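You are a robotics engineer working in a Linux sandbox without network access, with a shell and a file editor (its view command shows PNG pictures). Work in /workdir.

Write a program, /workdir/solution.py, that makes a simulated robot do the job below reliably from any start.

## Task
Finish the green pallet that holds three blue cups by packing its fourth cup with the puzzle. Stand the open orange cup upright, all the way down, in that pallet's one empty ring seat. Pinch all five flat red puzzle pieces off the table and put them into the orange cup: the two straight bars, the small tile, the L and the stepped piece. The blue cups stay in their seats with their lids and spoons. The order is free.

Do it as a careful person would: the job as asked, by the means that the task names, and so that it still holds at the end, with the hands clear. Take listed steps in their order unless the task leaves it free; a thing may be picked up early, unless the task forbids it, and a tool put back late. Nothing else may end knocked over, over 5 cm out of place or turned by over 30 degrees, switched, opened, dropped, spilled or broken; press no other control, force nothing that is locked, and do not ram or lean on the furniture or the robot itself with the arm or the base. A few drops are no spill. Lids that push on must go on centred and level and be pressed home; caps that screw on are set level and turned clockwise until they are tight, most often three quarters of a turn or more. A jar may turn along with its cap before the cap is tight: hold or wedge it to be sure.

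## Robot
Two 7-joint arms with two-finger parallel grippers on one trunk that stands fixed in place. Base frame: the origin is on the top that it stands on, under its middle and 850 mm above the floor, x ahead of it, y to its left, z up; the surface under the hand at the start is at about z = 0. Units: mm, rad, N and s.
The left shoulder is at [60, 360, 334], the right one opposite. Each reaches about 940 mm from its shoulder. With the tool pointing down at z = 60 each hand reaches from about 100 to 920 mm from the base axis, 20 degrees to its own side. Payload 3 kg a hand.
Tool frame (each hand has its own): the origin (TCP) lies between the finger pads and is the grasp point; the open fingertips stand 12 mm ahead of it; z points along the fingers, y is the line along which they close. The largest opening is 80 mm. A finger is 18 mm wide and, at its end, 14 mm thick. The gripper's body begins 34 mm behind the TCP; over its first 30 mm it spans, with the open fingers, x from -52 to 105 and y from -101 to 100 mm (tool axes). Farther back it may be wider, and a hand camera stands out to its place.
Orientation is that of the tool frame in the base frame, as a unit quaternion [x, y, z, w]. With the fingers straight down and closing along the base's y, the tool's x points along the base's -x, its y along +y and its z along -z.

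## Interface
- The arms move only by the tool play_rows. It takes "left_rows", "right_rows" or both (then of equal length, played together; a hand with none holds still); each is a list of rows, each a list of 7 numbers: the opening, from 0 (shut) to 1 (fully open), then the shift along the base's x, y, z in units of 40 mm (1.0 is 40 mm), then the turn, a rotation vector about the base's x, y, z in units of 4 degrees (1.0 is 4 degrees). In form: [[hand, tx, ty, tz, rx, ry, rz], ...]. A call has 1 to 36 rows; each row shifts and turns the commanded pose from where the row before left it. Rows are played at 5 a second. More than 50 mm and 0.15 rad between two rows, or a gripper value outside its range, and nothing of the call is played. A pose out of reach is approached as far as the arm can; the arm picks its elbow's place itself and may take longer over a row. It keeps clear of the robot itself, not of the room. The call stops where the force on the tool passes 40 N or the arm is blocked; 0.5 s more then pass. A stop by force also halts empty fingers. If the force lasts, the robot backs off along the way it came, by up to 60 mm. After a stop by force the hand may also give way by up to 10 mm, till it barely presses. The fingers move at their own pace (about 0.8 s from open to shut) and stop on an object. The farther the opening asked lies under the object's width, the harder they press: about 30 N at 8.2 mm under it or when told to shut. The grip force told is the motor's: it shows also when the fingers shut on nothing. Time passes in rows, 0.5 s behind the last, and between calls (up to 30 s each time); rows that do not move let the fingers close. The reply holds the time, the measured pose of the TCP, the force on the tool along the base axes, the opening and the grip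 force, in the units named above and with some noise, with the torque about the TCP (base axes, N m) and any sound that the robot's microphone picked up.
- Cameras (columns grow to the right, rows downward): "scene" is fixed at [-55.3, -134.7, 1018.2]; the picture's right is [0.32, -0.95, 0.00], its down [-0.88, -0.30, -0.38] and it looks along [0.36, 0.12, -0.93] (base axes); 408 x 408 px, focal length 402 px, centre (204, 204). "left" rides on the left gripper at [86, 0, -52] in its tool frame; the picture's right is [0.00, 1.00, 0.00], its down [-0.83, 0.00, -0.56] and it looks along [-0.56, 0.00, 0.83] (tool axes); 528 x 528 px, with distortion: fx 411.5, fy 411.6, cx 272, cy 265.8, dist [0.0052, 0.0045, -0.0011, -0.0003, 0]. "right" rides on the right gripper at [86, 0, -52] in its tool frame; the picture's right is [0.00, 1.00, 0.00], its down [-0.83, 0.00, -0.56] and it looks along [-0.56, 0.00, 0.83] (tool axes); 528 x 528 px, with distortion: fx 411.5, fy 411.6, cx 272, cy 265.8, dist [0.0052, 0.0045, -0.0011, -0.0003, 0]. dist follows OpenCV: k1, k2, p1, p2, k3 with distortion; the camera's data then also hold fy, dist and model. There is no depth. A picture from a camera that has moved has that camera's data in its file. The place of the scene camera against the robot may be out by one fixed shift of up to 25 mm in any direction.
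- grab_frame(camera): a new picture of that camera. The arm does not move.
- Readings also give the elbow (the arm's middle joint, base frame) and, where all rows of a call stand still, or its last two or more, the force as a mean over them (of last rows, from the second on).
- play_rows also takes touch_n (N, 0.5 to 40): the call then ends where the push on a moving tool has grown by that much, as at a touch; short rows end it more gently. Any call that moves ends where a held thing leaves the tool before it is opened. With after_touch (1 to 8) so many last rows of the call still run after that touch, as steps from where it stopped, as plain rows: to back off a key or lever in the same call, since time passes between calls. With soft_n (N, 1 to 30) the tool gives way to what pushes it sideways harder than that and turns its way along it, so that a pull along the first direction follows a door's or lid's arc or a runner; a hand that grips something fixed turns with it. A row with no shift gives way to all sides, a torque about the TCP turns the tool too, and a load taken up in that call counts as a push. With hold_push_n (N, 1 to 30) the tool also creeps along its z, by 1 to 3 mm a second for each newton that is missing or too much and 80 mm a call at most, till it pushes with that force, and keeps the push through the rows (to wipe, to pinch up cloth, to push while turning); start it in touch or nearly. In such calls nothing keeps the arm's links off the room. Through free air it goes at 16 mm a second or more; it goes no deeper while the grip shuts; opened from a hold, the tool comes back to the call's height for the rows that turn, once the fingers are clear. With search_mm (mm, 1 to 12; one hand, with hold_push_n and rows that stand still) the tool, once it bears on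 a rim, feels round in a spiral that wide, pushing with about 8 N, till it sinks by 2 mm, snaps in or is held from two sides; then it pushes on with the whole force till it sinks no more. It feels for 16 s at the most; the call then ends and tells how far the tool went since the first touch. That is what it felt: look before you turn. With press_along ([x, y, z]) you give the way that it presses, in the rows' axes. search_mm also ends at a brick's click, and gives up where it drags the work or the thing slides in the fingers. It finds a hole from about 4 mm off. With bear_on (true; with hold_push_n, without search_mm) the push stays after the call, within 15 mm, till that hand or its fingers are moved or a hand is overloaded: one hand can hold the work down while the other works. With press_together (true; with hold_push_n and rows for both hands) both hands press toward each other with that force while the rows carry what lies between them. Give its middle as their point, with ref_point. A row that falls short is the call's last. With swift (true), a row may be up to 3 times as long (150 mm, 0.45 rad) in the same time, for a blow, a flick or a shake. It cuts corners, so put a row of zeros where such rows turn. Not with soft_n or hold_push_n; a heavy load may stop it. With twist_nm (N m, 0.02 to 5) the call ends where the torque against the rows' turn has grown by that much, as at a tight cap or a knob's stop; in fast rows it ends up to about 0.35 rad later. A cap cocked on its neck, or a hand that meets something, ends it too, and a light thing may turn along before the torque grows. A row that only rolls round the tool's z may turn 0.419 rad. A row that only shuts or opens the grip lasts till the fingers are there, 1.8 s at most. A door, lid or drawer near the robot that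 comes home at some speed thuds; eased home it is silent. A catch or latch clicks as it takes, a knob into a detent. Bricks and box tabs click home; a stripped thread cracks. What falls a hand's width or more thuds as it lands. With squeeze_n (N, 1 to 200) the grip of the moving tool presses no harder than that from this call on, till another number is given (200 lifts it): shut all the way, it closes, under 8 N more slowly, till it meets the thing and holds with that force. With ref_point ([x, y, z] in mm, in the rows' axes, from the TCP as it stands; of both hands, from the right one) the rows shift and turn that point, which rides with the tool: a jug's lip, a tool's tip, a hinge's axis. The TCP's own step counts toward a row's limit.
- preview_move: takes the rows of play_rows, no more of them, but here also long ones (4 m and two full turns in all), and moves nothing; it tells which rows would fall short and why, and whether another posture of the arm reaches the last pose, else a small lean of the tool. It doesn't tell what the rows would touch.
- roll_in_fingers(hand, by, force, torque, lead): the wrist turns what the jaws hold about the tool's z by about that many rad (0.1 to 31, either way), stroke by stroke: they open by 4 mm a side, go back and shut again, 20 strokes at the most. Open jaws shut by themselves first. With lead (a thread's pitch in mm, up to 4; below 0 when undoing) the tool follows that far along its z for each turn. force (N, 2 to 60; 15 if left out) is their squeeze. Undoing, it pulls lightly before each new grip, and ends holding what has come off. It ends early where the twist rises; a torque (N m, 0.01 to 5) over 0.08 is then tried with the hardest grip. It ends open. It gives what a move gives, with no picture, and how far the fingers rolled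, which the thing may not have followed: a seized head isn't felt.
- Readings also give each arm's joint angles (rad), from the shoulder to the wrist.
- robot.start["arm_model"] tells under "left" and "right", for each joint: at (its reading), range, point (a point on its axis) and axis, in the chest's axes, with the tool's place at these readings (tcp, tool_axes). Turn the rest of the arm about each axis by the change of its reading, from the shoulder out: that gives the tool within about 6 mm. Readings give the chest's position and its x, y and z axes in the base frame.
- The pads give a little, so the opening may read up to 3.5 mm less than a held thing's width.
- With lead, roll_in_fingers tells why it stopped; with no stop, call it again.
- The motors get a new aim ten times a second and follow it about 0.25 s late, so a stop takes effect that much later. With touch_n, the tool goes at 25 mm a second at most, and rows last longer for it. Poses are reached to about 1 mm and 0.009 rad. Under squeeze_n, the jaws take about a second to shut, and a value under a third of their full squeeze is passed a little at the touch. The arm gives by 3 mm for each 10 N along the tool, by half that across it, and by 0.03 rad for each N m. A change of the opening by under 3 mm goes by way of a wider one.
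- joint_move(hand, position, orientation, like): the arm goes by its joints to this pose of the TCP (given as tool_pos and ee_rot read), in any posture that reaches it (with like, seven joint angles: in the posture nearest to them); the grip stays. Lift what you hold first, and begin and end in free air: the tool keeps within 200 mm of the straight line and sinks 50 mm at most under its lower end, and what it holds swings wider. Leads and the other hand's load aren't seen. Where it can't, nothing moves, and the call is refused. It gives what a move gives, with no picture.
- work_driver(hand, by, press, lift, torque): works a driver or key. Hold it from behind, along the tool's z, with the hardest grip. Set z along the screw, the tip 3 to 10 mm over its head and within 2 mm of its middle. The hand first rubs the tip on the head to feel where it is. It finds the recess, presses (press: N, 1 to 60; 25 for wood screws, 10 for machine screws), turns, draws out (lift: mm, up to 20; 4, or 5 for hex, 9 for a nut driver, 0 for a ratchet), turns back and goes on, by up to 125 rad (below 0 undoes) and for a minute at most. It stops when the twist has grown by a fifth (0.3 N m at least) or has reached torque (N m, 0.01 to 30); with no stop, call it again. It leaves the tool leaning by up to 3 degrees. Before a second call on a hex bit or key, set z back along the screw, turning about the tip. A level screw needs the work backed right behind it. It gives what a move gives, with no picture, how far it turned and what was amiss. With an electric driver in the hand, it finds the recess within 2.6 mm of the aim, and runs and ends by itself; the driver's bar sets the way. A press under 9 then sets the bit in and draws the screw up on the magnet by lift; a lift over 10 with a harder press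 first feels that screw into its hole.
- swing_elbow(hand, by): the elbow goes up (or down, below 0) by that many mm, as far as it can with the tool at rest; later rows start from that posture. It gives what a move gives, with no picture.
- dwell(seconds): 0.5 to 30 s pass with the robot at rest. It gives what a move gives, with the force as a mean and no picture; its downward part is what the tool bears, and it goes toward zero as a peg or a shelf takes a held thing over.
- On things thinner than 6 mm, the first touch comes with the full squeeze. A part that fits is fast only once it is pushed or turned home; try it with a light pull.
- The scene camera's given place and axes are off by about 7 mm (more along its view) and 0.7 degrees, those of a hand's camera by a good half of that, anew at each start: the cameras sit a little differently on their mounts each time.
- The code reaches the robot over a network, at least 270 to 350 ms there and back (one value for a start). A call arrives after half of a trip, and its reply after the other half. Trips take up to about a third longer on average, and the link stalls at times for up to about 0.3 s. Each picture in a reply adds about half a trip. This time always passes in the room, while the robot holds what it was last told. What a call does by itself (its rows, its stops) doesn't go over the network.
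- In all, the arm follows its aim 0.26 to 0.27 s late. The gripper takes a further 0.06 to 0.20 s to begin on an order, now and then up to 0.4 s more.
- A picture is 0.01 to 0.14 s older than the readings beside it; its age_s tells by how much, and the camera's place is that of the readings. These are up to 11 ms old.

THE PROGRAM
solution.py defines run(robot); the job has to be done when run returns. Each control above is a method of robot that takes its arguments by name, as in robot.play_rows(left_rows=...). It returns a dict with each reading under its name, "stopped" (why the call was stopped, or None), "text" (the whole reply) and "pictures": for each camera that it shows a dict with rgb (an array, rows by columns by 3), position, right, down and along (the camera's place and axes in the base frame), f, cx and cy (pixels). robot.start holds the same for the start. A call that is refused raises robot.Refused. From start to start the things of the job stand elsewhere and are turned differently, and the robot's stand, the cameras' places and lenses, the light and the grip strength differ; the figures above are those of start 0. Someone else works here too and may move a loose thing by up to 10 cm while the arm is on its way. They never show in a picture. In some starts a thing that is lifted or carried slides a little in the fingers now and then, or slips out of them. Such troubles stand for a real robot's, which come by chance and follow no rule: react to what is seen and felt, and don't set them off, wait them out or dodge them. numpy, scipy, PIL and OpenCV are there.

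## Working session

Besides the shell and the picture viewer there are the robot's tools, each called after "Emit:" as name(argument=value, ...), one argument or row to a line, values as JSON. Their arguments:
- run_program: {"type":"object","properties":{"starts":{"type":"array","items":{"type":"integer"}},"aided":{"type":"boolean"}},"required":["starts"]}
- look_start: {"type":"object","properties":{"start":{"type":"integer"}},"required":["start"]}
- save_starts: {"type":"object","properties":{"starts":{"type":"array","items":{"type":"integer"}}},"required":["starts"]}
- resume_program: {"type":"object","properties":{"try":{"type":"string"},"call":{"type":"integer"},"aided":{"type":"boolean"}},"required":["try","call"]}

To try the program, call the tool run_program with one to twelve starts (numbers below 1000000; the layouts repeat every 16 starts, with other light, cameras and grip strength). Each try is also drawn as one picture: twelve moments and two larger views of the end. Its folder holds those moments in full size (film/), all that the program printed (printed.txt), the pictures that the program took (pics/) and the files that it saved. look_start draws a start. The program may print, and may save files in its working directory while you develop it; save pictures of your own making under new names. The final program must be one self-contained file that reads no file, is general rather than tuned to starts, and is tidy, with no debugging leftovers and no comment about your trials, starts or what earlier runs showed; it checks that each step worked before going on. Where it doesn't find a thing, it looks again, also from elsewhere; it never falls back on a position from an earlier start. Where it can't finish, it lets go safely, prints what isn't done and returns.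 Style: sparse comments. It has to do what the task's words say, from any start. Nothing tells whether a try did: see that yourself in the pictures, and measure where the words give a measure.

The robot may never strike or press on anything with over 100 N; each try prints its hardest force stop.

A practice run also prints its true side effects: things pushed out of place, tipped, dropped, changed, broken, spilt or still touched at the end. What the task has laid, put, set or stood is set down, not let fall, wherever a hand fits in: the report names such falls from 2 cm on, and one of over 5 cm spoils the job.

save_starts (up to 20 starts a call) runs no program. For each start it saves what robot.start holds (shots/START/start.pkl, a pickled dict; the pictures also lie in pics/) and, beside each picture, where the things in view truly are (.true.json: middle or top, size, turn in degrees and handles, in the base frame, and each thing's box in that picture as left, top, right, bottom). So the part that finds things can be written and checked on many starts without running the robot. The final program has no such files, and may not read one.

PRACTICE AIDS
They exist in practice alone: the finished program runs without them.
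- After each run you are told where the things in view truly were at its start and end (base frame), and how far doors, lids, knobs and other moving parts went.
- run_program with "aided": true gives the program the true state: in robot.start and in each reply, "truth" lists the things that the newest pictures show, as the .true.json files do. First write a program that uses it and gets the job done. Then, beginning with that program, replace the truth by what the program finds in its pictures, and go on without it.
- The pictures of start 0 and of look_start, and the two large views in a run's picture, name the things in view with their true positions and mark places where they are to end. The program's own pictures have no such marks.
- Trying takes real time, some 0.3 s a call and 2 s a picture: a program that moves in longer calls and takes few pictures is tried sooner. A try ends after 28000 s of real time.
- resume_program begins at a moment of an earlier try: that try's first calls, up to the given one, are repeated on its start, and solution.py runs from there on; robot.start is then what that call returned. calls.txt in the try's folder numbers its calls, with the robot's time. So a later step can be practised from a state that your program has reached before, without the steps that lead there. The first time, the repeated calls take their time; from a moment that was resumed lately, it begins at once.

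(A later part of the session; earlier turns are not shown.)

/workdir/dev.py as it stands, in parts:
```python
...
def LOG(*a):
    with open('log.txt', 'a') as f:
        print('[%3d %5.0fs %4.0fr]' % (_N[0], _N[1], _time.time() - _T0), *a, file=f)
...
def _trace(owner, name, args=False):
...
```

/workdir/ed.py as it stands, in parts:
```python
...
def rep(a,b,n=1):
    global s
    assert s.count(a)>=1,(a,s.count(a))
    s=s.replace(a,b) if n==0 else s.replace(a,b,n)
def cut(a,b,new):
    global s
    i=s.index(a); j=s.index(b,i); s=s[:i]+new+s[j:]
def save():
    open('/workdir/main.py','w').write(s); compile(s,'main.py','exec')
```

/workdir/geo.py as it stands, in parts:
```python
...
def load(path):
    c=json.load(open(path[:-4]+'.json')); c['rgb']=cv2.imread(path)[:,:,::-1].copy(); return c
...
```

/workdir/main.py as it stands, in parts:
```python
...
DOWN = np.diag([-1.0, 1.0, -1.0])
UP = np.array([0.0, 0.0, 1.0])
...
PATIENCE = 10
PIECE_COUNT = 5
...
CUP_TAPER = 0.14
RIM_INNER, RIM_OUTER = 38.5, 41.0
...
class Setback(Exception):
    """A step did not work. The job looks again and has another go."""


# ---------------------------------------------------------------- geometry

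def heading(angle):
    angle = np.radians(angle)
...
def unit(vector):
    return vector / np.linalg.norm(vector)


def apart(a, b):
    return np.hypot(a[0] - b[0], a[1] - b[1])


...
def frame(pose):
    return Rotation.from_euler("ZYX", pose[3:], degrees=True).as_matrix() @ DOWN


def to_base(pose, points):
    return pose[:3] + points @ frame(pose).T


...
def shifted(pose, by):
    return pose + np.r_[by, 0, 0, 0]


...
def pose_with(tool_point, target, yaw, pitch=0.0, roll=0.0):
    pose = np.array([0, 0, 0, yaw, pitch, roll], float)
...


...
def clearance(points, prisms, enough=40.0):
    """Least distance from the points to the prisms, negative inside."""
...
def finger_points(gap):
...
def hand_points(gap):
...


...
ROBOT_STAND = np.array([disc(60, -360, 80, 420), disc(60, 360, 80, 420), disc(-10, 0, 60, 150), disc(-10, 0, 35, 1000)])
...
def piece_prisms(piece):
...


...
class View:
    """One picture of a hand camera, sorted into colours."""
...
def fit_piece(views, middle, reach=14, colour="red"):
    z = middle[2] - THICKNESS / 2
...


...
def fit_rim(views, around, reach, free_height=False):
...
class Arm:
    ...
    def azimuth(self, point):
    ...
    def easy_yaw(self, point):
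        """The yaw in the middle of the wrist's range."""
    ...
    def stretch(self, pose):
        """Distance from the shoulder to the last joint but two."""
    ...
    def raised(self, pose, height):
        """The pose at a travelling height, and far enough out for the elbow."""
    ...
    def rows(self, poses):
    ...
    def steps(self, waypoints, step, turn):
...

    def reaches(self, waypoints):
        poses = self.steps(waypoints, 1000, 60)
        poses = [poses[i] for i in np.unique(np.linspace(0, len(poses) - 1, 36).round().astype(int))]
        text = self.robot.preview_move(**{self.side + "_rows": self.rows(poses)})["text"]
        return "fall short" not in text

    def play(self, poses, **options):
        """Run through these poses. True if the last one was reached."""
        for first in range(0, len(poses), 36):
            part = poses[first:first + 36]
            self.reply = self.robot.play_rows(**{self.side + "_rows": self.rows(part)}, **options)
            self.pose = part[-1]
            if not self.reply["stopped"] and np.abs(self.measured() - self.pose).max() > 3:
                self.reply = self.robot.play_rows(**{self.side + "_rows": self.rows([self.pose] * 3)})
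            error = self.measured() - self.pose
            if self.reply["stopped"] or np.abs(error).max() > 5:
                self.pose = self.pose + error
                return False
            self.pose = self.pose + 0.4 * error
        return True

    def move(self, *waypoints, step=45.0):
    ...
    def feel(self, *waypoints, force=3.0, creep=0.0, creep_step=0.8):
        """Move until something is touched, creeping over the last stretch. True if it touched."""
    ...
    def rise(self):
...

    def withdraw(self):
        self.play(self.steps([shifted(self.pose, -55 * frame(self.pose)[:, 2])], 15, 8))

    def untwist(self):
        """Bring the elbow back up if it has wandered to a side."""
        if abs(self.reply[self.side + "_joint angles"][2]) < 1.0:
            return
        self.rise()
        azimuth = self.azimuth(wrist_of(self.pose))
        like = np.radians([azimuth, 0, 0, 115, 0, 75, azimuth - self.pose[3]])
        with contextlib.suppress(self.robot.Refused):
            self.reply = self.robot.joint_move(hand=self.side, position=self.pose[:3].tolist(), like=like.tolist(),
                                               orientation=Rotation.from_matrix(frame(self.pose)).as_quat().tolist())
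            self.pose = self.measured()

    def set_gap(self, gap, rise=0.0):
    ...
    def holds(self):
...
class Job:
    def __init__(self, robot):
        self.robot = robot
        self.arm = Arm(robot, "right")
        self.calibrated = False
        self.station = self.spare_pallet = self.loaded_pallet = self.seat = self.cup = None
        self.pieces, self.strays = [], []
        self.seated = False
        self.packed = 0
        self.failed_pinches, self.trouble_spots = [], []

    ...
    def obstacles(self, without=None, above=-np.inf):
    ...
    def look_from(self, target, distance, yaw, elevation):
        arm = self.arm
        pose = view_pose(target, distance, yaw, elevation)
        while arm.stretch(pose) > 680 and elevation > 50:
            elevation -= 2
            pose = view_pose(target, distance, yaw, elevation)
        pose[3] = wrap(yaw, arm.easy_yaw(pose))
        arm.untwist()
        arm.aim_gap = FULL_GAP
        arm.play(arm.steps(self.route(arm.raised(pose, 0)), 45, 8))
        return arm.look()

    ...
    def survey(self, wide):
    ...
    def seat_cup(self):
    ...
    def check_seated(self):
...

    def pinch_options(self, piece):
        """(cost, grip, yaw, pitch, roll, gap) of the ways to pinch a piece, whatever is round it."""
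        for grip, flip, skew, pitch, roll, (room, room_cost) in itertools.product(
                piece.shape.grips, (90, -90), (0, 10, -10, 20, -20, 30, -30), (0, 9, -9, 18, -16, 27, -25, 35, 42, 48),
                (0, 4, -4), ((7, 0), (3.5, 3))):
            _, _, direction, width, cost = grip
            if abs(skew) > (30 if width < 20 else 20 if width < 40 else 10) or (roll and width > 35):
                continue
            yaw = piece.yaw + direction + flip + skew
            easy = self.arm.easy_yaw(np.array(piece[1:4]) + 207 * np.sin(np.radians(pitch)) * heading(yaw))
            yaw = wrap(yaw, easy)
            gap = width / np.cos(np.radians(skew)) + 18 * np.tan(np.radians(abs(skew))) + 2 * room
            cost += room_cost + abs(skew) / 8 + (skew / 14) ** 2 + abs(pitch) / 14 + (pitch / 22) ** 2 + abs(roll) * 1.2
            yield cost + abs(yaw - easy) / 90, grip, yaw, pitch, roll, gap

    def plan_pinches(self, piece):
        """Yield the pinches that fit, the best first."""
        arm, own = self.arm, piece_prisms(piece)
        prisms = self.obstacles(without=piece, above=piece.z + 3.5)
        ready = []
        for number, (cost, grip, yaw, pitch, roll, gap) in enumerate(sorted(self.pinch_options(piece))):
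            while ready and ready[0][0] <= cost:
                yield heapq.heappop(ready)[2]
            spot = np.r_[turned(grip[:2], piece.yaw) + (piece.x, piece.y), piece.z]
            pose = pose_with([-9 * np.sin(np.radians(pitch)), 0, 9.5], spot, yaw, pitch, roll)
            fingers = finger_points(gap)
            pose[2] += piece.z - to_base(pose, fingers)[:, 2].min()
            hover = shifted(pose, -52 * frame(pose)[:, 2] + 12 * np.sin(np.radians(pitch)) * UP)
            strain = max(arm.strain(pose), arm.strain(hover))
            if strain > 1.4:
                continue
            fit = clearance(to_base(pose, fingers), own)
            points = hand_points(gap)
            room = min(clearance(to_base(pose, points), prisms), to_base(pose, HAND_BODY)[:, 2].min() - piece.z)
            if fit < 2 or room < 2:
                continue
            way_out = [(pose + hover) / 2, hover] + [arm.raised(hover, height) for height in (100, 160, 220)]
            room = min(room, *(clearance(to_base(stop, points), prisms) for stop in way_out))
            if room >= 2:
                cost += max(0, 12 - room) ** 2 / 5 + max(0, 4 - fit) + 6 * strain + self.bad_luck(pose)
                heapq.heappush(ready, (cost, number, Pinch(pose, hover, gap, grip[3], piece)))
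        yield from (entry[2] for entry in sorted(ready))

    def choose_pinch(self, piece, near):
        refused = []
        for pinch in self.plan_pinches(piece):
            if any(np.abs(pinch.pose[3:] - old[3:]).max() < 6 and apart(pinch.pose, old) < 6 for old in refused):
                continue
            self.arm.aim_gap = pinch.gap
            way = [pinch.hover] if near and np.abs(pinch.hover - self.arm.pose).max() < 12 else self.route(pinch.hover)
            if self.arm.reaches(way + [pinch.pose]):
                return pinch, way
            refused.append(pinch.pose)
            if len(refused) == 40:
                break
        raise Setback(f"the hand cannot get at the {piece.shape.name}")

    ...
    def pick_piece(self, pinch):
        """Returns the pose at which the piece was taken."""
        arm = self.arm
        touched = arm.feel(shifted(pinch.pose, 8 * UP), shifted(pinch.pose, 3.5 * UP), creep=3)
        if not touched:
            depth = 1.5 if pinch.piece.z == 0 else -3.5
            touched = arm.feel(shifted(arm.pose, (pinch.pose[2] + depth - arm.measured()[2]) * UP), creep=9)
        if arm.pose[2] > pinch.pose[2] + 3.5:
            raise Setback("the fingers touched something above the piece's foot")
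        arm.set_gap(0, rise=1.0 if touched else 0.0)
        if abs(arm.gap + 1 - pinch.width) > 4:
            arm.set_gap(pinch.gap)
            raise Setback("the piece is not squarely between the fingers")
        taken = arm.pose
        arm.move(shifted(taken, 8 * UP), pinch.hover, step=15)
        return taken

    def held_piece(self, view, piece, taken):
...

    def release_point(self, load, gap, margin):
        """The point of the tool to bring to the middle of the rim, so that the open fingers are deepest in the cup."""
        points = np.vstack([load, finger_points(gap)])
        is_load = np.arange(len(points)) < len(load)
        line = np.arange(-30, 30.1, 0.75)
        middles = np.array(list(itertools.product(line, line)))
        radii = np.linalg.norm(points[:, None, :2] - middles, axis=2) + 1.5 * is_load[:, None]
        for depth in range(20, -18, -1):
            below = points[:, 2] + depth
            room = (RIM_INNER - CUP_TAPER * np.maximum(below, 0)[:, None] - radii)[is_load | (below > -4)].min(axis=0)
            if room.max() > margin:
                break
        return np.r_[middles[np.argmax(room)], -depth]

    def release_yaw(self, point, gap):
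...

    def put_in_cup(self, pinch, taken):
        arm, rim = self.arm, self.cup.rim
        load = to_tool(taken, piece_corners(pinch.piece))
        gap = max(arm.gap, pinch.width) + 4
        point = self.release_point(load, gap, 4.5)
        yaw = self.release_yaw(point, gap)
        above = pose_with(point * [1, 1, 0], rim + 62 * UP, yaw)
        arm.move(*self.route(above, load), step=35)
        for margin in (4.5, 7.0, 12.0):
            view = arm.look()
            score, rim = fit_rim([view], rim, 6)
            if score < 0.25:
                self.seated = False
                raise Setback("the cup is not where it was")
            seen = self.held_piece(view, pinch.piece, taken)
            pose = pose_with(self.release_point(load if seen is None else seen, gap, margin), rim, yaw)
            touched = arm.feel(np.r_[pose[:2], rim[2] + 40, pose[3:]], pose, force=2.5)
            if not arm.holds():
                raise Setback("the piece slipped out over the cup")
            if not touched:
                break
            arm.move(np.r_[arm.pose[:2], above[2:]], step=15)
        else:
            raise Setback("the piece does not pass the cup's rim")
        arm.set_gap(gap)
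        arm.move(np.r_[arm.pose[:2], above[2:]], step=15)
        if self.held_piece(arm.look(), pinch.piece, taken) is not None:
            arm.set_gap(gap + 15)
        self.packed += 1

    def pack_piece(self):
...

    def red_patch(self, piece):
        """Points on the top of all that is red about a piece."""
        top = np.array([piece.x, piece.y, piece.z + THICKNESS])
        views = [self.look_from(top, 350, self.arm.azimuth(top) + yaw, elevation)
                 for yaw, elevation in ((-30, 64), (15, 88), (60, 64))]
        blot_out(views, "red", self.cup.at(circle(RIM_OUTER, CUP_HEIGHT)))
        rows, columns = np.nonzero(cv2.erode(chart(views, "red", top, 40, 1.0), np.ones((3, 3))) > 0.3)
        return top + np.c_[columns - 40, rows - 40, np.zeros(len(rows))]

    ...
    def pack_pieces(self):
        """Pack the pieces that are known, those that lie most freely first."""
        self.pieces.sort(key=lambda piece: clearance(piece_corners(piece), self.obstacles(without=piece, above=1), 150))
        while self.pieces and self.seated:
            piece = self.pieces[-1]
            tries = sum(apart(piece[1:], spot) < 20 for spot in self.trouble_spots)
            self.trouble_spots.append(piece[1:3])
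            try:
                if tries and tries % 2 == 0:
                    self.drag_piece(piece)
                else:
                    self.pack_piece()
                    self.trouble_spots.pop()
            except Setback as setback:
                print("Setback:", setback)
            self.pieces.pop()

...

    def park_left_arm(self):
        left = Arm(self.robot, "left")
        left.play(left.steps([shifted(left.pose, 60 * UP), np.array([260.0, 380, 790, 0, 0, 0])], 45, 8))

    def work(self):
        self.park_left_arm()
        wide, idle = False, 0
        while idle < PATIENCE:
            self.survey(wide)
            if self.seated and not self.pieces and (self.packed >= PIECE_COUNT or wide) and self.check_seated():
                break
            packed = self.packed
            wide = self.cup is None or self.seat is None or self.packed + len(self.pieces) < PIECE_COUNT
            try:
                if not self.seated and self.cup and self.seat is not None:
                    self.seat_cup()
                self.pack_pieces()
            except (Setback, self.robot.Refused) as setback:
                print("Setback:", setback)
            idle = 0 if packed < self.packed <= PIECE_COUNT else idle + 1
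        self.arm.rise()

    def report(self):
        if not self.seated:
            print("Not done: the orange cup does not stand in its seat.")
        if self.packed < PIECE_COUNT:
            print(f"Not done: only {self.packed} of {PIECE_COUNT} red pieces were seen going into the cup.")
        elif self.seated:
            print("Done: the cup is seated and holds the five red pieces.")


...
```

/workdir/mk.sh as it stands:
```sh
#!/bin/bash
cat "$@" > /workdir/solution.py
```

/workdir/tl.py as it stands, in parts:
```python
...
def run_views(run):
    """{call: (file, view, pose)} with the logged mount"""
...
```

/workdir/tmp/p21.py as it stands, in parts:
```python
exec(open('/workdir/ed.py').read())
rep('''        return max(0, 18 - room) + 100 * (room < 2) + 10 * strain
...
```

Emit:
resume_program(
  try="022_start407",
  call=111,
)

```text
start 407: the program ran to its end; ended at 276 s after 2 calls; force stops 0; side effects: ell is still touched; picture: runs/023_start407/film.png
truly, at the start (base frame, mm): cup middle [298.0, 26.0, 48.0], turned 72.0 degrees; loaded pallet front right seat top [453.0, 232.0, 27.0], turned -90.0 degrees; L-shaped puzzle piece middle [198.0, -333.0, 3.0], turned 30.0 degrees; stepped puzzle piece middle [566.0, -285.0, 3.0], turned -50.0 degrees; puzzle tile middle [316.0, -359.0, 3.0], turned 159.0 degrees; puzzle bar middle [564.0, -24.0, 3.0], turned 88.0 degrees; puzzle bar middle [486.0, -234.0, 3.0], turned -116.0 degrees; lid stopper middle [555.0, 222.0, 131.0], turned to 0.0 degrees (shut 0.0, open 80.0); coffee spoon middle [596.0, 194.0, 92.0], turned -66.0 degrees; cup lid middle [570.0, 235.0, 119.0], turned -54.0 degrees; lid stopper middle [578.0, 327.0, 131.0], turned to 0.0 degrees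 (shut 0.0, open 80.0); cup middle [572.0, 226.0, 75.0], turned -54.0 degrees; suction tool middle [525.0, -558.0, 60.0], turned -152.0 degrees; cup lid middle [565.0, 340.0, 119.0], turned 74.0 degrees; cup pallet middle [250.0, -555.0, 25.0], turned -90.0 degrees; cup lid middle [450.0, 336.0, 119.0], turned 141.0 degrees
truly, at the end (base frame, mm): cup middle [460.0, 239.0, 75.0], turned 45.0 degrees; L-shaped puzzle piece middle [198.0, -333.0, 8.0], turned 31.0 degrees; puzzle tile middle [459.0, 239.0, 52.0], turned -131.0 degrees; puzzle bar middle [456.0, 233.0, 40.0], turned 131.0 degrees; puzzle tile middle [270.0, -88.0, 3.0], turned -90.0 degrees
truly, parts that move: lid stopper turns from 0 (shut) to 80 (open) degrees: 0 at the start, 0 to 0 on the way, 0 at the end; lid stopper turns from 0 (shut) to 80 (open) degrees: 0 at the start, 0 to 0 on the way, 0 at the end; lid stopper turns from 0 (shut) to 80 (open) degrees: 0 at the start, 0 to 0 on the way, 0 at the end; lid stopper turns from 0 (shut) to 80 (open) degrees: 0 at the start, 0 to 0 on the way, 0 at the end
220.93087166783042 217.46303332128753 234.59049289926776
every row is in reach
time_s: 276.1
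left_tool_pos: [261.0, 379.6, 791.5]
left_ee_rot: [0.0, 1.0, 0.0, 0.0]
left_contact_force: [0.2, 0.1, 0.6]
left_torque: [0.0, 0.02, 0.01]
left_finger_gap: 80.0
left_gripper_force: 0.1
left_joint angles: [0.262, -0.489, -0.134, 1.18, -0.098, 2.443, 0.07]
left_elbow: [-12.6, 387.3, 651.3]
right_tool_pos: [210.4, -325.2, 20.5]
right_ee_rot: [-0.249, 0.921, -0.079, -0.29]
right_contact_force: [0.2, -0.3, -0.5]
right_torque: [0.02, 0.02, 0.02]
right_finger_gap: 30.3
right_gripper_force: 23.4
right_joint angles: [0.661, 0.199, -0.302, 3.018, -0.089, 0.538, -0.091]
right_elbow: [184.2, -292.3, 628.6]
right hand out of reach, approached as far as the arm can: row 1 (row 1: the arm would meet the robot's body; short by 3.0 mm and 0.0 rad)
right joints allow a turn about the tool's z of: [0.0, -0.698]
chest position: [0.2, -0.0, 334.0]
chest axes: [[1.0, 0.0, 0.0], [0.0, 1.0, 0.0], [0.0, 0.0, 1.0]]
{'at': [0.01414, -0.74281, -0.02251, 2.7543, -0.01902, 1.13097, 0.00541], 'range': [[-2.86234, 2.86234], [-1.72788, 1.72788], [-2.86234, 2.86234], [0.10472, 3.03687], [-2.86234, 2.86234], [-0.57596, 3.12414], [-3.64774, 2.07694]], 'point': [[60.0, -360.0, 0.0], [60.0, -360.0, 0.0], [-153.7, -363.0, 232.8], [-92.9, -364.0, 288.6], [289.6, -363.6, 199.3], [289.6, -363.6, 199.3], [377.5, -363.3, 92.3]], 'axis': [[0.0, 0.0, 1.0], [-0.0141, 0.9999, 0.0], [-0.6763, -0.0096, 0.7366], [0.0024, 0.9999, 0.0152], [0.9044, 0.0043, -0.4267], [-0.0057, 1.0, -0.0021], [-0.001, -0.0021, -1.0]], 'slides': [False, False, False, False, False, False, False], 'tcp': [377.4, -363.5, -7.7], 'tool_axes': [[-1.0, -0.0003, 0.001], [-0.0003, 1.0, -0.0021], [-0.001, -0.0021, -1.0]]}
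```

```bash
cd /workdir
cat > tmp/p6.py <<'E'
exec(open('/workdir/ed.py').read())
rep('''    """A step did not work. The job looks again and has another go."""
''','''    """A step did not work. The job looks again and has another go."""


class OutOfReach(Setback):
    """The arm in use has no way to pinch a piece."""
''')
rep('''    def reaches(self, waypoints):
''','''    def call(self, control, **arguments):
        try:
            return getattr(self.robot, control)(**arguments)
        except self.robot.Refused as refusal:
            raise Setback(f"the robot refused a move ({refusal})") from refusal

    def reaches(self, waypoints):
''')
rep('''        text = self.robot.preview_move(**{self.side + "_rows": self.rows(poses)})["text"]
        return "fall short" not in text
''','''        return "fall short" not in self.call("preview_move", **{self.side + "_rows": self.rows(poses)})["text"]
''')
rep('''        for first in range(0, len(poses), 36):
            part = poses[first:first + 36]
            self.reply = self.robot.play_rows(**{self.side + "_rows": self.rows(part)}, **options)
''','''        for first in range(0, len(poses), 35):
            part = poses[max(first - 1, 0):first + 35]
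            self.reply = self.call("play_rows", **{self.side + "_rows": self.rows(part)}, **options)
''')
rep('''self.reply = self.robot.play_rows(**{self.side + "_rows": self.rows([self.pose] * 3)})''',
    '''self.reply = self.call("play_rows", **{self.side + "_rows": self.rows([self.pose] * 3)})''')
rep('''    def withdraw(self):
''','''    def park(self):
        """Go up out of the other arm's way."""
        self.play(self.steps([self.raised(self.pose, 390), np.array([260.0, -380 * self.sign, 790, 0, 0, 0])], 45, 8))

    def withdraw(self):
''')
rep('''        like = np.radians([azimuth, 0, 0, 115, 0, 75, azimuth - self.pose[3]])
        with contextlib.suppress(self.robot.Refused):
            self.reply = self.robot.joint_move(hand=self.side, position=self.pose[:3].tolist(), like=like.tolist(),
                                               orientation=Rotation.from_matrix(frame(self.pose)).as_quat().tolist())
''','''        like = np.radians([self.sign * azimuth, 0, 0, 115, 0, 75, self.sign * (azimuth - self.pose[3])])
        with contextlib.suppress(Setback):
            self.reply = self.call("joint_move", hand=self.side, position=self.pose[:3].tolist(), like=like.tolist(),
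                                   orientation=Rotation.from_matrix(frame(self.pose)).as_quat().tolist())
''')
rep('''        self.robot = robot
        self.arm = Arm(robot, "right")
''','''        self.left, self.right = Arm(robot, "left"), Arm(robot, "right")
        self.arm = self.right
''')
rep('''        while arm.stretch(pose) > 680 and elevation > 50:''','''        while arm.stretch(pose) > 680 and elevation > 46:''')
rep('''raise Setback(f"the hand cannot get at the {piece.shape.name}")''','''raise OutOfReach(f"the hand cannot get at the {piece.shape.name}")''')
rep('''        arm.move(shifted(taken, 8 * UP), pinch.hover, step=15)
        return taken
''','''        arm.play([shifted(taken, 8 * UP)])
        arm.move(pinch.hover, step=15)
        if not arm.holds():
            raise Setback("the piece slipped out as it was lifted")
        return taken
''')
cut('    def release_point(self','    def put_in_cup(self','''    def release_point(self, load, gap, pitch, margin):
        """The point of the tool to bring to the middle of the rim, so that the open fingers are deepest in the cup."""
        lean = frame(np.array([0, 0, 0, 0, pitch, 0])).T @ DOWN
        points = np.vstack([load, finger_points(gap)]) @ lean
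        is_load = np.arange(len(points)) < len(load)
        line = np.arange(-30, 30.1, 0.75)
        middles = np.array(list(itertools.product(line, line)))
        radii = np.linalg.norm(points[:, None, :2] - middles, axis=2) + 1.5 * is_load[:, None]
        for depth in range(20, -18, -1):
            below = points[:, 2] + depth
            room = (RIM_INNER - CUP_TAPER * np.maximum(below, 0)[:, None] - radii)[is_load | (below > -4)].min(axis=0)
            if room.max() > margin:
                break
        return lean @ np.r_[middles[np.argmax(room)], -depth]

    def over_cup(self, load, gap):
        """The pose from which to go into the cup: upright, unless only a lean reaches that far."""
        arm, rim, prisms = self.arm, self.cup.rim, self.obstacles(without=self.cup)
        easy = arm.easy_yaw(rim)
        now = easy + arm.pose[3] - arm.easy_yaw(arm.pose)
        options = []
        for pitch in (0, -10, -20):
            point = self.release_point(load, gap, pitch, 4.5)
            for yaw in easy + np.arange(-110, 111, 10):
                pose = pose_with(point, rim, yaw, pitch)
                room = clearance(to_base(pose, hand_points(gap)), prisms)
                options.append((abs(yaw - now) / 40 + max(0, 14 - room) + max(0, arm.stretch(pose) - 690) - pitch,
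                                pose_with([*point[:2], 62], rim, yaw, pitch)))
        return min(options, key=lambda option: option[0])[1]

''')
rep('''        point = self.release_point(load, gap, 4.5)
        yaw = self.release_yaw(point, gap)
        above = pose_with(point * [1, 1, 0], rim + 62 * UP, yaw)
''','''        above = self.over_cup(load, gap)
''')
rep('''            pose = pose_with(self.release_point(load if seen is None else seen, gap, margin), rim, yaw)
''','''            pose = pose_with(self.release_point(load if seen is None else seen, gap, above[4], margin), rim, *above[3:])
''')
rep('''    def red_patch(self, piece):
''','''    def align_camera(self):
        """Find the camera's offset on its mount from where it shows the seated cup."""
        arm, rim = self.arm, self.cup.rim
        view = self.look_from(rim, 200, arm.azimuth(rim), 70)
        score, seen = fit_rim([view], rim - 12 * UP, 14, free_height=True)
        if score < 0.3:
            raise Setback("the cup is not where it was")
        arm.mount[:3] += view.axes @ (rim - seen)

    def pack_piece_with_either_arm(self):
        try:
            return self.pack_piece()
        except OutOfReach:
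            if next(self.plan_pinches(self.pieces[-1], self.left), None) is None:
                raise
        self.right.park()
        self.arm = self.left
        try:
            self.align_camera()
            self.pack_piece()
        finally:
            self.arm = self.right
            self.left.park()

    def red_patch(self, piece):
''')
rep('''                    self.pack_piece()
                    self.trouble_spots.pop()''','''                    self.pack_piece_with_either_arm()
                    self.trouble_spots.pop()''')
rep('''    def pinch_options(self, piece):''','''    def pinch_options(self, piece, arm):''')
rep('''easy = self.arm.easy_yaw(np.array(piece[1:4])''','''easy = arm.easy_yaw(np.array(piece[1:4])''')
rep('''    def plan_pinches(self, piece):
        """Yield the pinches that fit, the best first."""
        arm, own = self.arm, piece_prisms(piece)
        prisms = self.obstacles(without=piece, above=piece.z + 3.5)
''','''    def plan_pinches(self, piece, arm):
        """Yield the pinches that fit, the best first."""
        own, prisms = piece_prisms(piece), self.obstacles(without=piece, above=piece.z + 3.5)
''')
rep('''sorted(self.pinch_options(piece))''','''sorted(self.pinch_options(piece, arm))''')
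rep('''for pinch in self.plan_pinches(piece):''','''for pinch in self.plan_pinches(piece, self.arm):''')
cut('    def park_left_arm(self):','    def report(self):','''    def work(self):
        self.left.park()
        wide, idle = False, 0
        while idle < PATIENCE:
            packed = self.packed
            try:
                self.survey(wide)
                if self.seated and not self.pieces and (packed >= PIECE_COUNT or wide) and self.check_seated():
                    break
                wide = self.cup is None or self.seat is None or packed + len(self.pieces) < PIECE_COUNT
                if not self.seated and self.cup and self.seat is not None:
                    self.seat_cup()
                self.pack_pieces()
            except Setback as setback:
                print("Setback:", setback)
            idle = 0 if packed < self.packed <= PIECE_COUNT else idle + 1
        self.arm.rise()

''')
save()
E
python3 tmp/p6.py && grep -n 'self.robot' main.py; cat ed.py
cat > tmp/al.py <<'E'
from tl import *
# how good is a one-look alignment of the camera? tested on the right camera, whose full calibration is known
for s in (400,401,402,403,404,405,412,414):
    V,L=run_views('022_start%d'%s)
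    i=[k for k,l in enumerate(L) if 'check_seated ()' in l][0]
    c=int(L[i][1:4]); calls=sorted(k for k in V if k<=c)[-2:]
    m=V[calls[0]][2]
    rim=np.array(re.search(r'\[([^\]]*)\]\)',L[i-1]).group(1).split(),float)
    v=View(load(V[calls[0]][0]),80,np.zeros(6))
    sc,seen=fit_rim([v],rim-12*UP,14,free_height=True)
    m2=np.r_[v.axes@(rim-seen),0,0,0]
    out=[]
    for k,l in enumerate(L):
        if '>> pick_piece' in l:
            c=int(l[1:4]); g=re.search(r'\(([\d.]+), Piece\(\D+ ([-\d.]+) ([-\d.]+) ([-\d.]+)',L[k-1]); p=np.array(g.groups(),float)
            sc2,q=fit_piece([View(load(V[c][0]),V[c][1],m2)],p[1:]+3*UP,25); out.append('%.2f/%.2f d%.1f'%(sc2,p[0],apart(q[1:],p[1:])))
    print(s,'%.2f'%sc,m,m2[:3],out[:3])
E
PYTHONPATH=. python3 tmp/al.py
```

```text
712:        self.robot, self.side = robot, side
775:            return getattr(self.robot, control)(**arguments)
776:        except self.robot.Refused as refusal:
839:        return View(self.robot.grab_frame(camera=self.side)["pictures"][self.side], self.gap, self.mount)
s=open('/workdir/main.py').read()
def rep(a,b,n=1):
    global s
    assert s.count(a)>=1,(a,s.count(a))
    s=s.replace(a,b) if n==0 else s.replace(a,b,n)
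def cut(a,b,new):
    global s
    i=s.index(a); j=s.index(b,i); s=s[:i]+new+s[j:]
def save():
    open('/workdir/main.py','w').write(s); compile(s,'main.py','exec')Traceback (most recent call last):
  File "/workdir/tmp/al.py", line 1, in <module>
    from tl import *
  File "/workdir/tl.py", line 1, in <module>
    import re,glob,cv2,numpy as np,time
ModuleNotFoundError: No module named 'cv2'
```

```bash
cd /workdir; echo $PYTHONPATH; PYTHONPATH=.:$PYTHONPATH python3 tmp/al.py
```

```text
400 0.96 [-3.65  1.18  0.01  0.21  0.13 -0.51] [-3.19  0.82  6.82] ['0.89/0.92 d0.2', '0.90/0.92 d0.3', '0.88/0.92 d1.3']
401 0.90 [-3.39  1.   -8.75  0.18  0.14  0.31] [-2.76  0.92 -3.29] ['0.91/0.92 d0.3', '0.91/0.92 d0.2', '0.89/0.91 d0.0']
402 0.92 [ 2.79  2.97 -5.22 -0.41 -0.02  0.05] [2.34 5.3  0.7 ] ['0.89/0.92 d0.4', '0.91/0.92 d1.4', '0.85/0.88 d1.5']
403 0.93 [-1.96 -1.83  4.22  0.2  -0.33  0.27] [-3.46 -1.9   9.51] ['0.90/0.92 d1.1', '0.90/0.92 d0.8', '0.90/0.92 d0.8']
404 0.96 [-2.11 -1.46  8.57  0.03 -0.03  0.27] [-2.37 -0.92 14.8 ] ['0.88/0.92 d0.4', '0.87/0.91 d1.2', '0.85/0.88 d0.2']
405 0.93 [-1.9   0.05 -0.76 -0.43  0.01  0.37] [-1.48  2.27  3.04] ['0.91/0.92 d1.2', '0.89/0.91 d1.2', '0.91/0.92 d1.3']
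412 0.91 [ 1.44  1.58 -3.49 -0.   -0.28 -0.12] [0.07 1.95 0.53] ['0.91/0.92 d0.8', '0.92/0.92 d0.7', '0.86/0.88 d0.7']
414 0.95 [ 3.79  9.25  1.23  0.04 -0.07 -0.24] [3.28 9.92 6.54] ['0.84/0.87 d0.9', '0.90/0.92 d0.9', '0.91/0.92 d1.2']
```

```bash
cd /workdir; cat > dev_force.py <<'E'


# ---- harness: forces the left arm (starts 600..699) or the leaning release (700..799); development only
import os as _os, re as _re
_S = int(_re.search(r'start(\d+)', _os.getcwd()).group(1))
for _n in 'align_camera over_cup'.split(): _trace(Job, _n)
if 600 <= _S < 700:
    _force = {'on': True}
    _plan = Job.plan_pinches
    def _plan2(self, piece, arm):
        if _force['on'] and arm is self.right and apart(piece[1:], arm.shoulder) < 215:
            return iter(())
        return _plan(self, piece, arm)
    Job.plan_pinches = _plan2
    _put = Job.put_in_cup
    def _put2(self, pinch, taken):
        if _force['on'] and self.arm is self.left:
            _force['on'] = False
            p = np.array(pinch.piece[1:4]); out = (p - self.right.shoulder) * [1, 1, 0]
            for r in (105, 110, 115, 120, 125, 130, 140):
                to = shifted(pinch.pose, unit(out) * r - out)
                if clearance(to_base(to, hand_points(pinch.gap)), ROBOT_STAND) > 2 and self.arm.reaches([shifted(to, 45 * UP), to]): break
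            LOG('MOVE TO r', r)
            self.arm.play(self.arm.steps([shifted(to, 45 * UP)], 15, 8))
            self.arm.feel(shifted(to, -3 * UP), force=2.5, creep=20, creep_step=1.2); self.arm.set_gap(pinch.gap)
            raise Setback('moved on purpose')
        return _put(self, pinch, taken)
    Job.put_in_cup = _put2
if 700 <= _S < 800:
    _over = Job.over_cup; _st = Arm.stretch
    def _over2(self, load, gap):
        extra = 700 - _st(self.arm, pose_with([0, 0, 0], self.cup.rim, self.arm.easy_yaw(self.cup.rim))) + (25 if self.packed % 2 else 60)
        Arm.stretch = lambda s, p: _st(s, p) + extra
        try: return _over(self, load, gap)
        finally: Arm.stretch = _st
    Job.over_cup = _over2
E
./mk.sh main.py dev.py dev_force.py; python3 -c "
for s in (613,615,610,622,711,714): print(s,s%16)"
```

```text
613 5
615 7
610 2
622 14
711 7
714 10
```

Emit:
run_program(
  starts=[613,615,610,622,711,714],
  aided=true,
)

```text
start 613: the program ran to its end; ended at 890 s after 370 calls; force stops 0; side effects: none; picture: runs/024_start613/film.png
truly, at the start (base frame, mm): cup middle [310.0, -30.0, 48.0], turned -52.0 degrees; loaded pallet front right seat top [330.0, 190.0, 27.0], turned -90.0 degrees; L-shaped puzzle piece middle [196.0, -303.0, 3.0], turned 13.0 degrees; stepped puzzle piece middle [254.0, -134.0, 3.0], turned -52.0 degrees; puzzle tile middle [110.0, -195.0, 3.0], turned 175.0 degrees; puzzle bar middle [624.0, -163.0, 3.0], turned -114.0 degrees; puzzle bar middle [361.0, -306.0, 3.0], turned -106.0 degrees; lid stopper middle [455.0, 285.0, 131.0], turned to 0.0 degrees (shut 0.0, open 80.0); cup lid middle [442.0, 298.0, 119.0], turned 74.0 degrees; rail carriage middle [774.0, 560.0, 164.0],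 slid to 0.0 (shut 0.0, open 300.0); cup lid middle [447.0, 193.0, 119.0], turned -54.0 degrees; lid stopper middle [336.0, 313.0, 131.0], turned to 0.0 degrees (shut 0.0, open 80.0); lid stopper middle [432.0, 180.0, 131.0], turned to 0.0 degrees (shut 0.0, open 80.0); coffee spoon middle [473.0, 152.0, 92.0], turned -66.0 degrees; cup lid middle [327.0, 294.0, 119.0], turned 141.0 degrees; coffee spoon middle [292.0, 327.0, 92.0], turned 129.0 degrees
truly, at the end (base frame, mm): cup middle [336.0, 184.0, 75.0], turned -42.0 degrees; loaded pallet front right seat top [330.0, 191.0, 27.0], turned -90.0 degrees; L-shaped puzzle piece middle [328.0, 189.0, 55.0], turned -114.0 degrees; stepped puzzle piece middle [330.0, 190.0, 40.0], turned -41.0 degrees; puzzle tile middle [344.0, 205.0, 48.0], turned 46.0 degrees; puzzle bar middle [332.0, 193.0, 46.0], turned 123.0 degrees; lid stopper middle [432.0, 180.0, 131.0], turned to 0.0 degrees (shut 0.0, open 80.0); cup lid middle [447.0, 193.0, 119.0], turned -54.0 degrees; cup lid middle [327.0, 294.0, 119.0], turned 141.0 degrees; lid stopper middle [336.0, 313.0, 131.0], turned to 0.0 degrees (shut 0.0, open 80.0); coffee spoon middle [473.0, 152.0, 92.0], turned -61.0 degrees; lid stopper middle [455.0, 285.0, 131.0], turned to 0.0 degrees (shut 0.0, open 80.0); cup lid middle [442.0, 298.0, 119.0], turned 74.0 degrees; coffee spoon middle [292.0, 327.0, 92.0], turned 134.0 degrees; cup middle [449.0, 184.0, 75.0], turned -54.0 degrees; cup middle [323.0, 302.0, 75.0], turned 141.0 degrees
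truly, parts that move: lid stopper turns from 0 (shut) to 80 (open) degrees: 0 at the start, 0 to 0 on the way, 0 at the end; rail carriage slides from 0 (shut) to 300 (open) mm: 0 at the start, 0 to 0 on the way, 0 at the end; lid stopper turns from 0 (shut) to 80 (open) degrees: 0 at the start, 0 to 0 on the way, 0 at the end; lid stopper turns from 0 (shut) to 80 (open) degrees: 0 at the start, 0 to 0 on the way, 0 at the end; lid stopper turns from 0 (shut) to 80 (open) degrees: 0 at the start, 0 to 0 on the way, 0 at the end
Setback: a move ended early (stopped in row 19 (right hand): the held thing left the tool; the commanded pose is now the measured one)
Setback: moved on purpose
Setback: a move ended early (stopped in row 8 (right hand): the held thing left the tool; the commanded pose is now the measured one)
Setback: a move ended early (stopped in row 5 (right hand): the held thing left the tool; the commanded pose is now the measured one)
Setback: the L is not where it was
Setback: a move ended early (stopped in row 7 (right hand): the held thing left the tool; the commanded pose is now the measured one)
Setback: a move ended early (stopped in row 20 (right hand): the held thing left the tool; the commanded pose is now the measured one)
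Done: the cup is seated and holds the five red pieces.

start 615: the program ran to its end; ended at 485 s after 198 calls; force stops 0; side effects: none; picture: runs/024_start615/film.png
truly, at the start (base frame, mm): cup middle [298.0, 26.0, 48.0], turned 72.0 degrees; loaded pallet front right seat top [453.0, 232.0, 27.0], turned -90.0 degrees; L-shaped puzzle piece middle [198.0, -333.0, 3.0], turned 30.0 degrees; stepped puzzle piece middle [566.0, -285.0, 3.0], turned -50.0 degrees; puzzle tile middle [316.0, -359.0, 3.0], turned 159.0 degrees; puzzle bar middle [564.0, -24.0, 3.0], turned 88.0 degrees; puzzle bar middle [486.0, -234.0, 3.0], turned -117.0 degrees; lid stopper middle [555.0, 221.0, 131.0], turned to 0.0 degrees (shut 0.0, open 80.0); coffee spoon middle [596.0, 194.0, 92.0], turned -66.0 degrees; cup lid middle [570.0, 235.0, 119.0], turned -54.0 degrees; suction tool middle [524.0, -558.0, 60.0], turned -152.0 degrees; cup middle [572.0, 226.0, 75.0], turned -54.0 degrees; lid stopper middle [578.0, 327.0, 131.0], turned to 0.0 degrees (shut 0.0, open 80.0); cup lid middle [565.0, 340.0, 119.0], turned 74.0 degrees; cup lid middle [451.0, 336.0, 119.0], turned 141.0 degrees; lid stopper middle [459.0, 355.0, 131.0], turned to 0.0 degrees (shut 0.0, open 80.0)
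truly, at the end (base frame, mm): cup middle [459.0, 237.0, 75.0], turned 43.0 degrees; loaded pallet front right seat top [453.0, 232.0, 27.0], turned -90.0 degrees; L-shaped puzzle piece middle [448.0, 231.0, 58.0], turned 68.0 degrees; stepped puzzle piece middle [450.0, 226.0, 46.0], turned 12.0 degrees; puzzle tile middle [453.0, 225.0, 52.0], turned -139.0 degrees; puzzle bar middle [455.0, 232.0, 40.0], turned 132.0 degrees; puzzle bar middle [452.0, 232.0, 34.0], turned -14.0 degrees; lid stopper middle [555.0, 221.0, 131.0], turned to 0.0 degrees (shut 0.0, open 80.0); cup lid middle [570.0, 235.0, 119.0], turned -54.0 degrees; cup lid middle [451.0, 336.0, 119.0], turned 141.0 degrees; lid stopper middle [459.0, 355.0, 131.0], turned to 0.0 degrees (shut 0.0, open 80.0); coffee spoon middle [596.0, 194.0, 92.0], turned -62.0 degrees; lid stopper middle [578.0, 327.0, 131.0], turned to 0.0 degrees (shut 0.0, open 80.0); cup lid middle [565.0, 340.0, 119.0], turned 74.0 degrees; coffee spoon middle [415.0, 369.0, 92.0], turned 133.0 degrees; cup middle [572.0, 226.0, 75.0], turned -54.0 degrees
truly, parts that move: lid stopper turns from 0 (shut) to 80 (open) degrees: 0 at the start, 0 to 0 on the way, 0 at the end; lid stopper turns from 0 (shut) to 80 (open) degrees: 0 at the start, 0 to 0 on the way, 0 at the end; lid stopper turns from 0 (shut) to 80 (open) degrees: 0 at the start, 0 to 0 on the way, 0 at the end; lid stopper turns from 0 (shut) to 80 (open) degrees: 0 at the start, 0 to 0 on the way, 0 at the end
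Setback: moved on purpose
Done: the cup is seated and holds the five red pieces.

start 610: the program ran to its end; ended at 905 s after 421 calls; force stops 0; side effects: none; picture: runs/024_start610/film.png
truly, at the start (base frame, mm): cup middle [411.0, -6.0, 48.0], turned -153.0 degrees; loaded pallet front right seat top [453.0, 234.0, 27.0], turned -90.0 degrees; L-shaped puzzle piece middle [376.0, -303.0, 3.0], turned 3.0 degrees; stepped puzzle piece middle [203.0, -235.0, 3.0], turned -72.0 degrees; puzzle tile middle [577.0, -353.0, 3.0], turned 100.0 degrees; puzzle bar middle [409.0, -185.0, 3.0], turned 133.0 degrees; puzzle bar middle [386.0, -420.0, 3.0], turned -36.0 degrees; lid stopper middle [555.0, 223.0, 131.0], turned to 0.0 degrees (shut 0.0, open 80.0); suction tool middle [524.0, -558.0, 60.0], turned -152.0 degrees; cup lid middle [570.0, 237.0, 119.0], turned -54.0 degrees; cup middle [572.0, 228.0, 75.0], turned -54.0 degrees; lid stopper middle [578.0, 329.0, 131.0], turned to 0.0 degrees (shut 0.0, open 80.0); cup pallet middle [250.0, -555.0, 25.0], turned -90.0 degrees; cup lid middle [565.0, 342.0, 119.0], turned 74.0 degrees
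truly, at the end (base frame, mm): cup middle [459.0, 239.0, 75.0], turned 46.0 degrees; loaded pallet front right seat top [453.0, 234.0, 27.0], turned -90.0 degrees; L-shaped puzzle piece middle [451.0, 232.0, 44.0], turned 35.0 degrees; stepped puzzle piece middle [457.0, 236.0, 67.0], turned -51.0 degrees; puzzle tile middle [458.0, 242.0, 58.0], turned 146.0 degrees; puzzle bar middle [456.0, 239.0, 47.0], turned 147.0 degrees; puzzle bar middle [456.0, 236.0, 54.0], turned 67.0 degrees; lid stopper middle [555.0, 223.0, 131.0], turned to 0.0 degrees (shut 0.0, open 80.0); cup lid middle [570.0, 237.0, 119.0], turned -54.0 degrees; cup lid middle [451.0, 338.0, 119.0], turned 141.0 degrees; lid stopper middle [459.0, 357.0, 131.0], turned to 0.0 degrees (shut 0.0, open 80.0); coffee spoon middle [596.0, 196.0, 92.0], turned -62.0 degrees; lid stopper middle [578.0, 329.0, 131.0], turned to 0.0 degrees (shut 0.0, open 80.0); cup lid middle [565.0, 342.0, 119.0], turned 74.0 degrees; coffee spoon middle [415.0, 371.0, 92.0], turned 133.0 degrees; cup middle [572.0, 228.0, 75.0], turned -54.0 degrees
truly, parts that move: lid stopper turns from 0 (shut) to 80 (open) degrees: 0 at the start, 0 to 0 on the way, 0 at the end; lid stopper turns from 0 (shut) to 80 (open) degrees: 0 at the start, 0 to 0 on the way, 0 at the end; lid stopper turns from 0 (shut) to 80 (open) degrees: 0 at the start, 0 to 0 on the way, 0 at the end; lid stopper turns from 0 (shut) to 80 (open) degrees: 0 at the start, 0 to 0 on the way, 0 at the end
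Setback: the tile is not where it was
Setback: moved on purpose
Setback: a move ended early (None)
Setback: a move ended early (None)
Setback: a move ended early (stopped in row 4 (left hand): the held thing left the tool; the commanded pose is now the measured one)
Setback: a move ended early (stopped in row 22 (right hand): the held thing left the tool; the commanded pose is now the measured one)
Setback: a move ended early (stopped in row 5 (right hand): the held thing left the tool; the commanded pose is now the measured one)
Done: the cup is seated and holds the five red pieces.

start 622: the program ran to its end; ended at 469 s after 182 calls; force stops 0; side effects: none; picture: runs/024_start622/film.png
truly, at the start (base frame, mm): cup middle [392.0, 98.0, 48.0], turned 74.0 degrees; loaded pallet front right seat top [453.0, 233.0, 27.0], turned -90.0 degrees; L-shaped puzzle piece middle [186.0, -181.0, 3.0], turned 94.0 degrees; stepped puzzle piece middle [338.0, -107.0, 3.0], turned -39.0 degrees; puzzle tile middle [450.0, -156.0, 3.0], turned -36.0 degrees; puzzle bar middle [604.0, -430.0, 3.0], turned 137.0 degrees; puzzle bar middle [452.0, -381.0, 3.0], turned -79.0 degrees; coffee spoon middle [596.0, 195.0, 92.0], turned -66.0 degrees; lid stopper middle [555.0, 223.0, 131.0], turned to 0.0 degrees (shut 0.0, open 80.0); cup lid middle [570.0, 236.0, 119.0], turned -54.0 degrees; cup middle [572.0, 227.0, 75.0], turned -54.0 degrees; suction tool middle [525.0, -558.0, 60.0], turned -152.0 degrees; lid stopper middle [578.0, 328.0, 131.0], turned to 0.0 degrees (shut 0.0, open 80.0); cup lid middle [565.0, 341.0, 119.0], turned 74.0 degrees; cup lid middle [450.0, 337.0, 119.0], turned 141.0 degrees; lid stopper middle [459.0, 356.0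, 131.0], turned to 0.0 degrees (shut 0.0, open 80.0)
truly, at the end (base frame, mm): cup middle [459.0, 241.0, 75.0], turned 49.0 degrees; loaded pallet front right seat top [453.0, 234.0, 27.0], turned -90.0 degrees; L-shaped puzzle piece middle [451.0, 233.0, 58.0], turned 100.0 degrees; stepped puzzle piece middle [449.0, 231.0, 46.0], turned -16.0 degrees; puzzle tile middle [455.0, 235.0, 34.0], turned -18.0 degrees; puzzle bar middle [455.0, 235.0, 40.0], turned 162.0 degrees; puzzle bar middle [455.0, 232.0, 52.0], turned -46.0 degrees; lid stopper middle [555.0, 223.0, 131.0], turned to 0.0 degrees (shut 0.0, open 80.0); cup lid middle [570.0, 236.0, 119.0], turned -54.0 degrees; cup lid middle [450.0, 337.0, 119.0], turned 141.0 degrees; lid stopper middle [459.0, 356.0, 131.0], turned to 0.0 degrees (shut 0.0, open 80.0); coffee spoon middle [596.0, 195.0, 92.0], turned -62.0 degrees; lid stopper middle [578.0, 328.0, 131.0], turned to 0.0 degrees (shut 0.0, open 80.0); cup lid middle [565.0, 341.0, 119.0], turned 74.0 degrees; coffee spoon middle [415.0, 370.0, 92.0], turned 133.0 degrees; cup middle [572.0, 227.0, 75.0], turned -54.0 degrees
truly, parts that move: lid stopper turns from 0 (shut) to 80 (open) degrees: 0 at the start, 0 to 0 on the way, 0 at the end; lid stopper turns from 0 (shut) to 80 (open) degrees: 0 at the start, 0 to 0 on the way, 0 at the end; lid stopper turns from 0 (shut) to 80 (open) degrees: 0 at the start, 0 to 0 on the way, 0 at the end; lid stopper turns from 0 (shut) to 80 (open) degrees: 0 at the start, 0 to 0 on the way, 0 at the end
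Setback: a move ended early (stopped in row 19 (right hand): the held thing left the tool; the commanded pose is now the measured one)
Setback: the L is not where it was
Done: the cup is seated and holds the five red pieces.

start 711: the program ran to its end; ended at 437 s after 169 calls; force stops 0; side effects: none; picture: runs/024_start711/film.png
truly, at the start (base frame, mm): cup middle [298.0, 26.0, 48.0], turned 72.0 degrees; loaded pallet front right seat top [453.0, 232.0, 27.0], turned -90.0 degrees; L-shaped puzzle piece middle [198.0, -333.0, 3.0], turned 30.0 degrees; stepped puzzle piece middle [566.0, -285.0, 3.0], turned -50.0 degrees; puzzle tile middle [316.0, -359.0, 3.0], turned 159.0 degrees; puzzle bar middle [564.0, -24.0, 3.0], turned 88.0 degrees; puzzle bar middle [486.0, -234.0, 3.0], turned -116.0 degrees; lid stopper middle [555.0, 222.0, 131.0], turned to 0.0 degrees (shut 0.0, open 80.0); coffee spoon middle [596.0, 194.0, 92.0], turned -66.0 degrees; cup lid middle [570.0, 235.0, 119.0], turned -54.0 degrees; suction tool middle [525.0, -558.0, 60.0], turned -152.0 degrees; cup middle [572.0, 226.0, 75.0], turned -54.0 degrees; lid stopper middle [578.0, 327.0, 131.0], turned to 0.0 degrees (shut 0.0, open 80.0); cup lid middle [450.0, 336.0, 119.0], turned 141.0 degrees; cup pallet middle [250.0, -555.0, 25.0], turned -90.0 degrees; lid stopper middle [459.0, 355.0, 131.0], turned to 0.0 degrees (shut 0.0, open 80.0)
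truly, at the end (base frame, mm): cup middle [458.0, 239.0, 75.0], turned 44.0 degrees; loaded pallet front right seat top [453.0, 232.0, 27.0], turned -90.0 degrees; L-shaped puzzle piece middle [452.0, 233.0, 53.0], turned 74.0 degrees; stepped puzzle piece middle [451.0, 235.0, 41.0], turned -110.0 degrees; puzzle tile middle [456.0, 238.0, 46.0], turned -130.0 degrees; puzzle bar middle [452.0, 232.0, 34.0], turned 69.0 degrees; puzzle bar middle [456.0, 236.0, 58.0], turned -116.0 degrees; lid stopper middle [555.0, 222.0, 131.0], turned to 0.0 degrees (shut 0.0, open 80.0); cup lid middle [570.0, 235.0, 119.0], turned -54.0 degrees; cup lid middle [450.0, 336.0, 119.0], turned 141.0 degrees; lid stopper middle [459.0, 355.0, 131.0], turned to 0.0 degrees (shut 0.0, open 80.0); coffee spoon middle [596.0, 194.0, 92.0], turned -62.0 degrees; lid stopper middle [578.0, 327.0, 131.0], turned to 0.0 degrees (shut 0.0, open 80.0); cup lid middle [565.0, 340.0, 119.0], turned 74.0 degrees; coffee spoon middle [415.0, 369.0, 92.0], turned 133.0 degrees; cup middle [572.0, 226.0, 75.0], turned -54.0 degrees
truly, parts that move: lid stopper turns from 0 (shut) to 80 (open) degrees: 0 at the start, 0 to 0 on the way, 0 at the end; lid stopper turns from 0 (shut) to 80 (open) degrees: 0 at the start, 0 to 0 on the way, 0 at the end; lid stopper turns from 0 (shut) to 80 (open) degrees: 0 at the start, 0 to 0 on the way, 0 at the end; lid stopper turns from 0 (shut) to 80 (open) degrees: 0 at the start, 0 to 0 on the way, 0 at the end
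Setback: the bar is not where it was
Done: the cup is seated and holds the five red pieces.

start 714: the program ran to its end; ended at 370 s after 144 calls; force stops 0; side effects: none; picture: runs/024_start714/film.png
truly, at the start (base frame, mm): cup middle [278.0, -89.0, 48.0], turned -160.0 degrees; loaded pallet front right seat top [453.0, 127.0, 27.0], turned -90.0 degrees; L-shaped puzzle piece middle [569.0, -245.0, 3.0], turned 57.0 degrees; stepped puzzle piece middle [516.0, -327.0, 3.0], turned 12.0 degrees; puzzle tile middle [285.0, -359.0, 3.0], turned -11.0 degrees; puzzle bar middle [513.0, -166.0, 3.0], turned 61.0 degrees; puzzle bar middle [508.0, -402.0, 3.0], turned -86.0 degrees; lid stopper middle [555.0, 116.0, 131.0], turned to 0.0 degrees (shut 0.0, open 80.0); cup lid middle [570.0, 130.0, 119.0], turned -54.0 degrees; coffee spoon middle [596.0, 89.0, 92.0], turned -66.0 degrees; suction tool middle [524.0, -558.0, 60.0], turned -152.0 degrees; cup middle [572.0, 121.0, 75.0], turned -54.0 degrees; lid stopper middle [578.0, 222.0, 131.0], turned to 0.0 degrees (shut 0.0, open 80.0); cup lid middle [451.0, 231.0, 119.0], turned 141.0 degrees; cup lid middle [565.0, 235.0, 119.0], turned 74.0 degrees; cup middle [446.0, 239.0, 75.0], turned 141.0 degrees
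truly, at the end (base frame, mm): cup middle [458.0, 132.0, 75.0], turned 48.0 degrees; loaded pallet front right seat top [453.0, 127.0, 27.0], turned -90.0 degrees; L-shaped puzzle piece middle [447.0, 125.0, 51.0], turned 69.0 degrees; puzzle tile middle [458.0, 119.0, 61.0], turned 67.0 degrees; puzzle bar middle [449.0, 129.0, 42.0], turned 47.0 degrees; puzzle bar middle [460.0, 121.0, 55.0], turned -123.0 degrees; lid stopper middle [555.0, 116.0, 131.0], turned to 0.0 degrees (shut 0.0, open 80.0); cup lid middle [570.0, 130.0, 119.0], turned -54.0 degrees; cup lid middle [451.0, 231.0, 119.0], turned 141.0 degrees; lid stopper middle [459.0, 250.0, 131.0], turned to 0.0 degrees (shut 0.0, open 80.0); coffee spoon middle [596.0, 89.0, 92.0], turned -62.0 degrees; lid stopper middle [578.0, 222.0, 131.0], turned to 0.0 degrees (shut 0.0, open 80.0); cup lid middle [565.0, 235.0, 119.0], turned 74.0 degrees; coffee spoon middle [415.0, 264.0, 92.0], turned 133.0 degrees; cup middle [572.0, 121.0, 75.0], turned -54.0 degrees; cup middle [446.0, 239.0, 75.0], turned 141.0 degrees
truly, parts that move: lid stopper turns from 0 (shut) to 80 (open) degrees: 0 at the start, 0 to 0 on the way, 0 at the end; lid stopper turns from 0 (shut) to 80 (open) degrees: 0 at the start, 0 to 0 on the way, 0 at the end; lid stopper turns from 0 (shut) to 80 (open) degrees: 0 at the start, 0 to 0 on the way, 0 at the end; lid stopper turns from 0 (shut) to 80 (open) degrees: 0 at the start, 0 to 0 on the way, 0 at the end
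Done: the cup is seated and holds the five red pieces.
```

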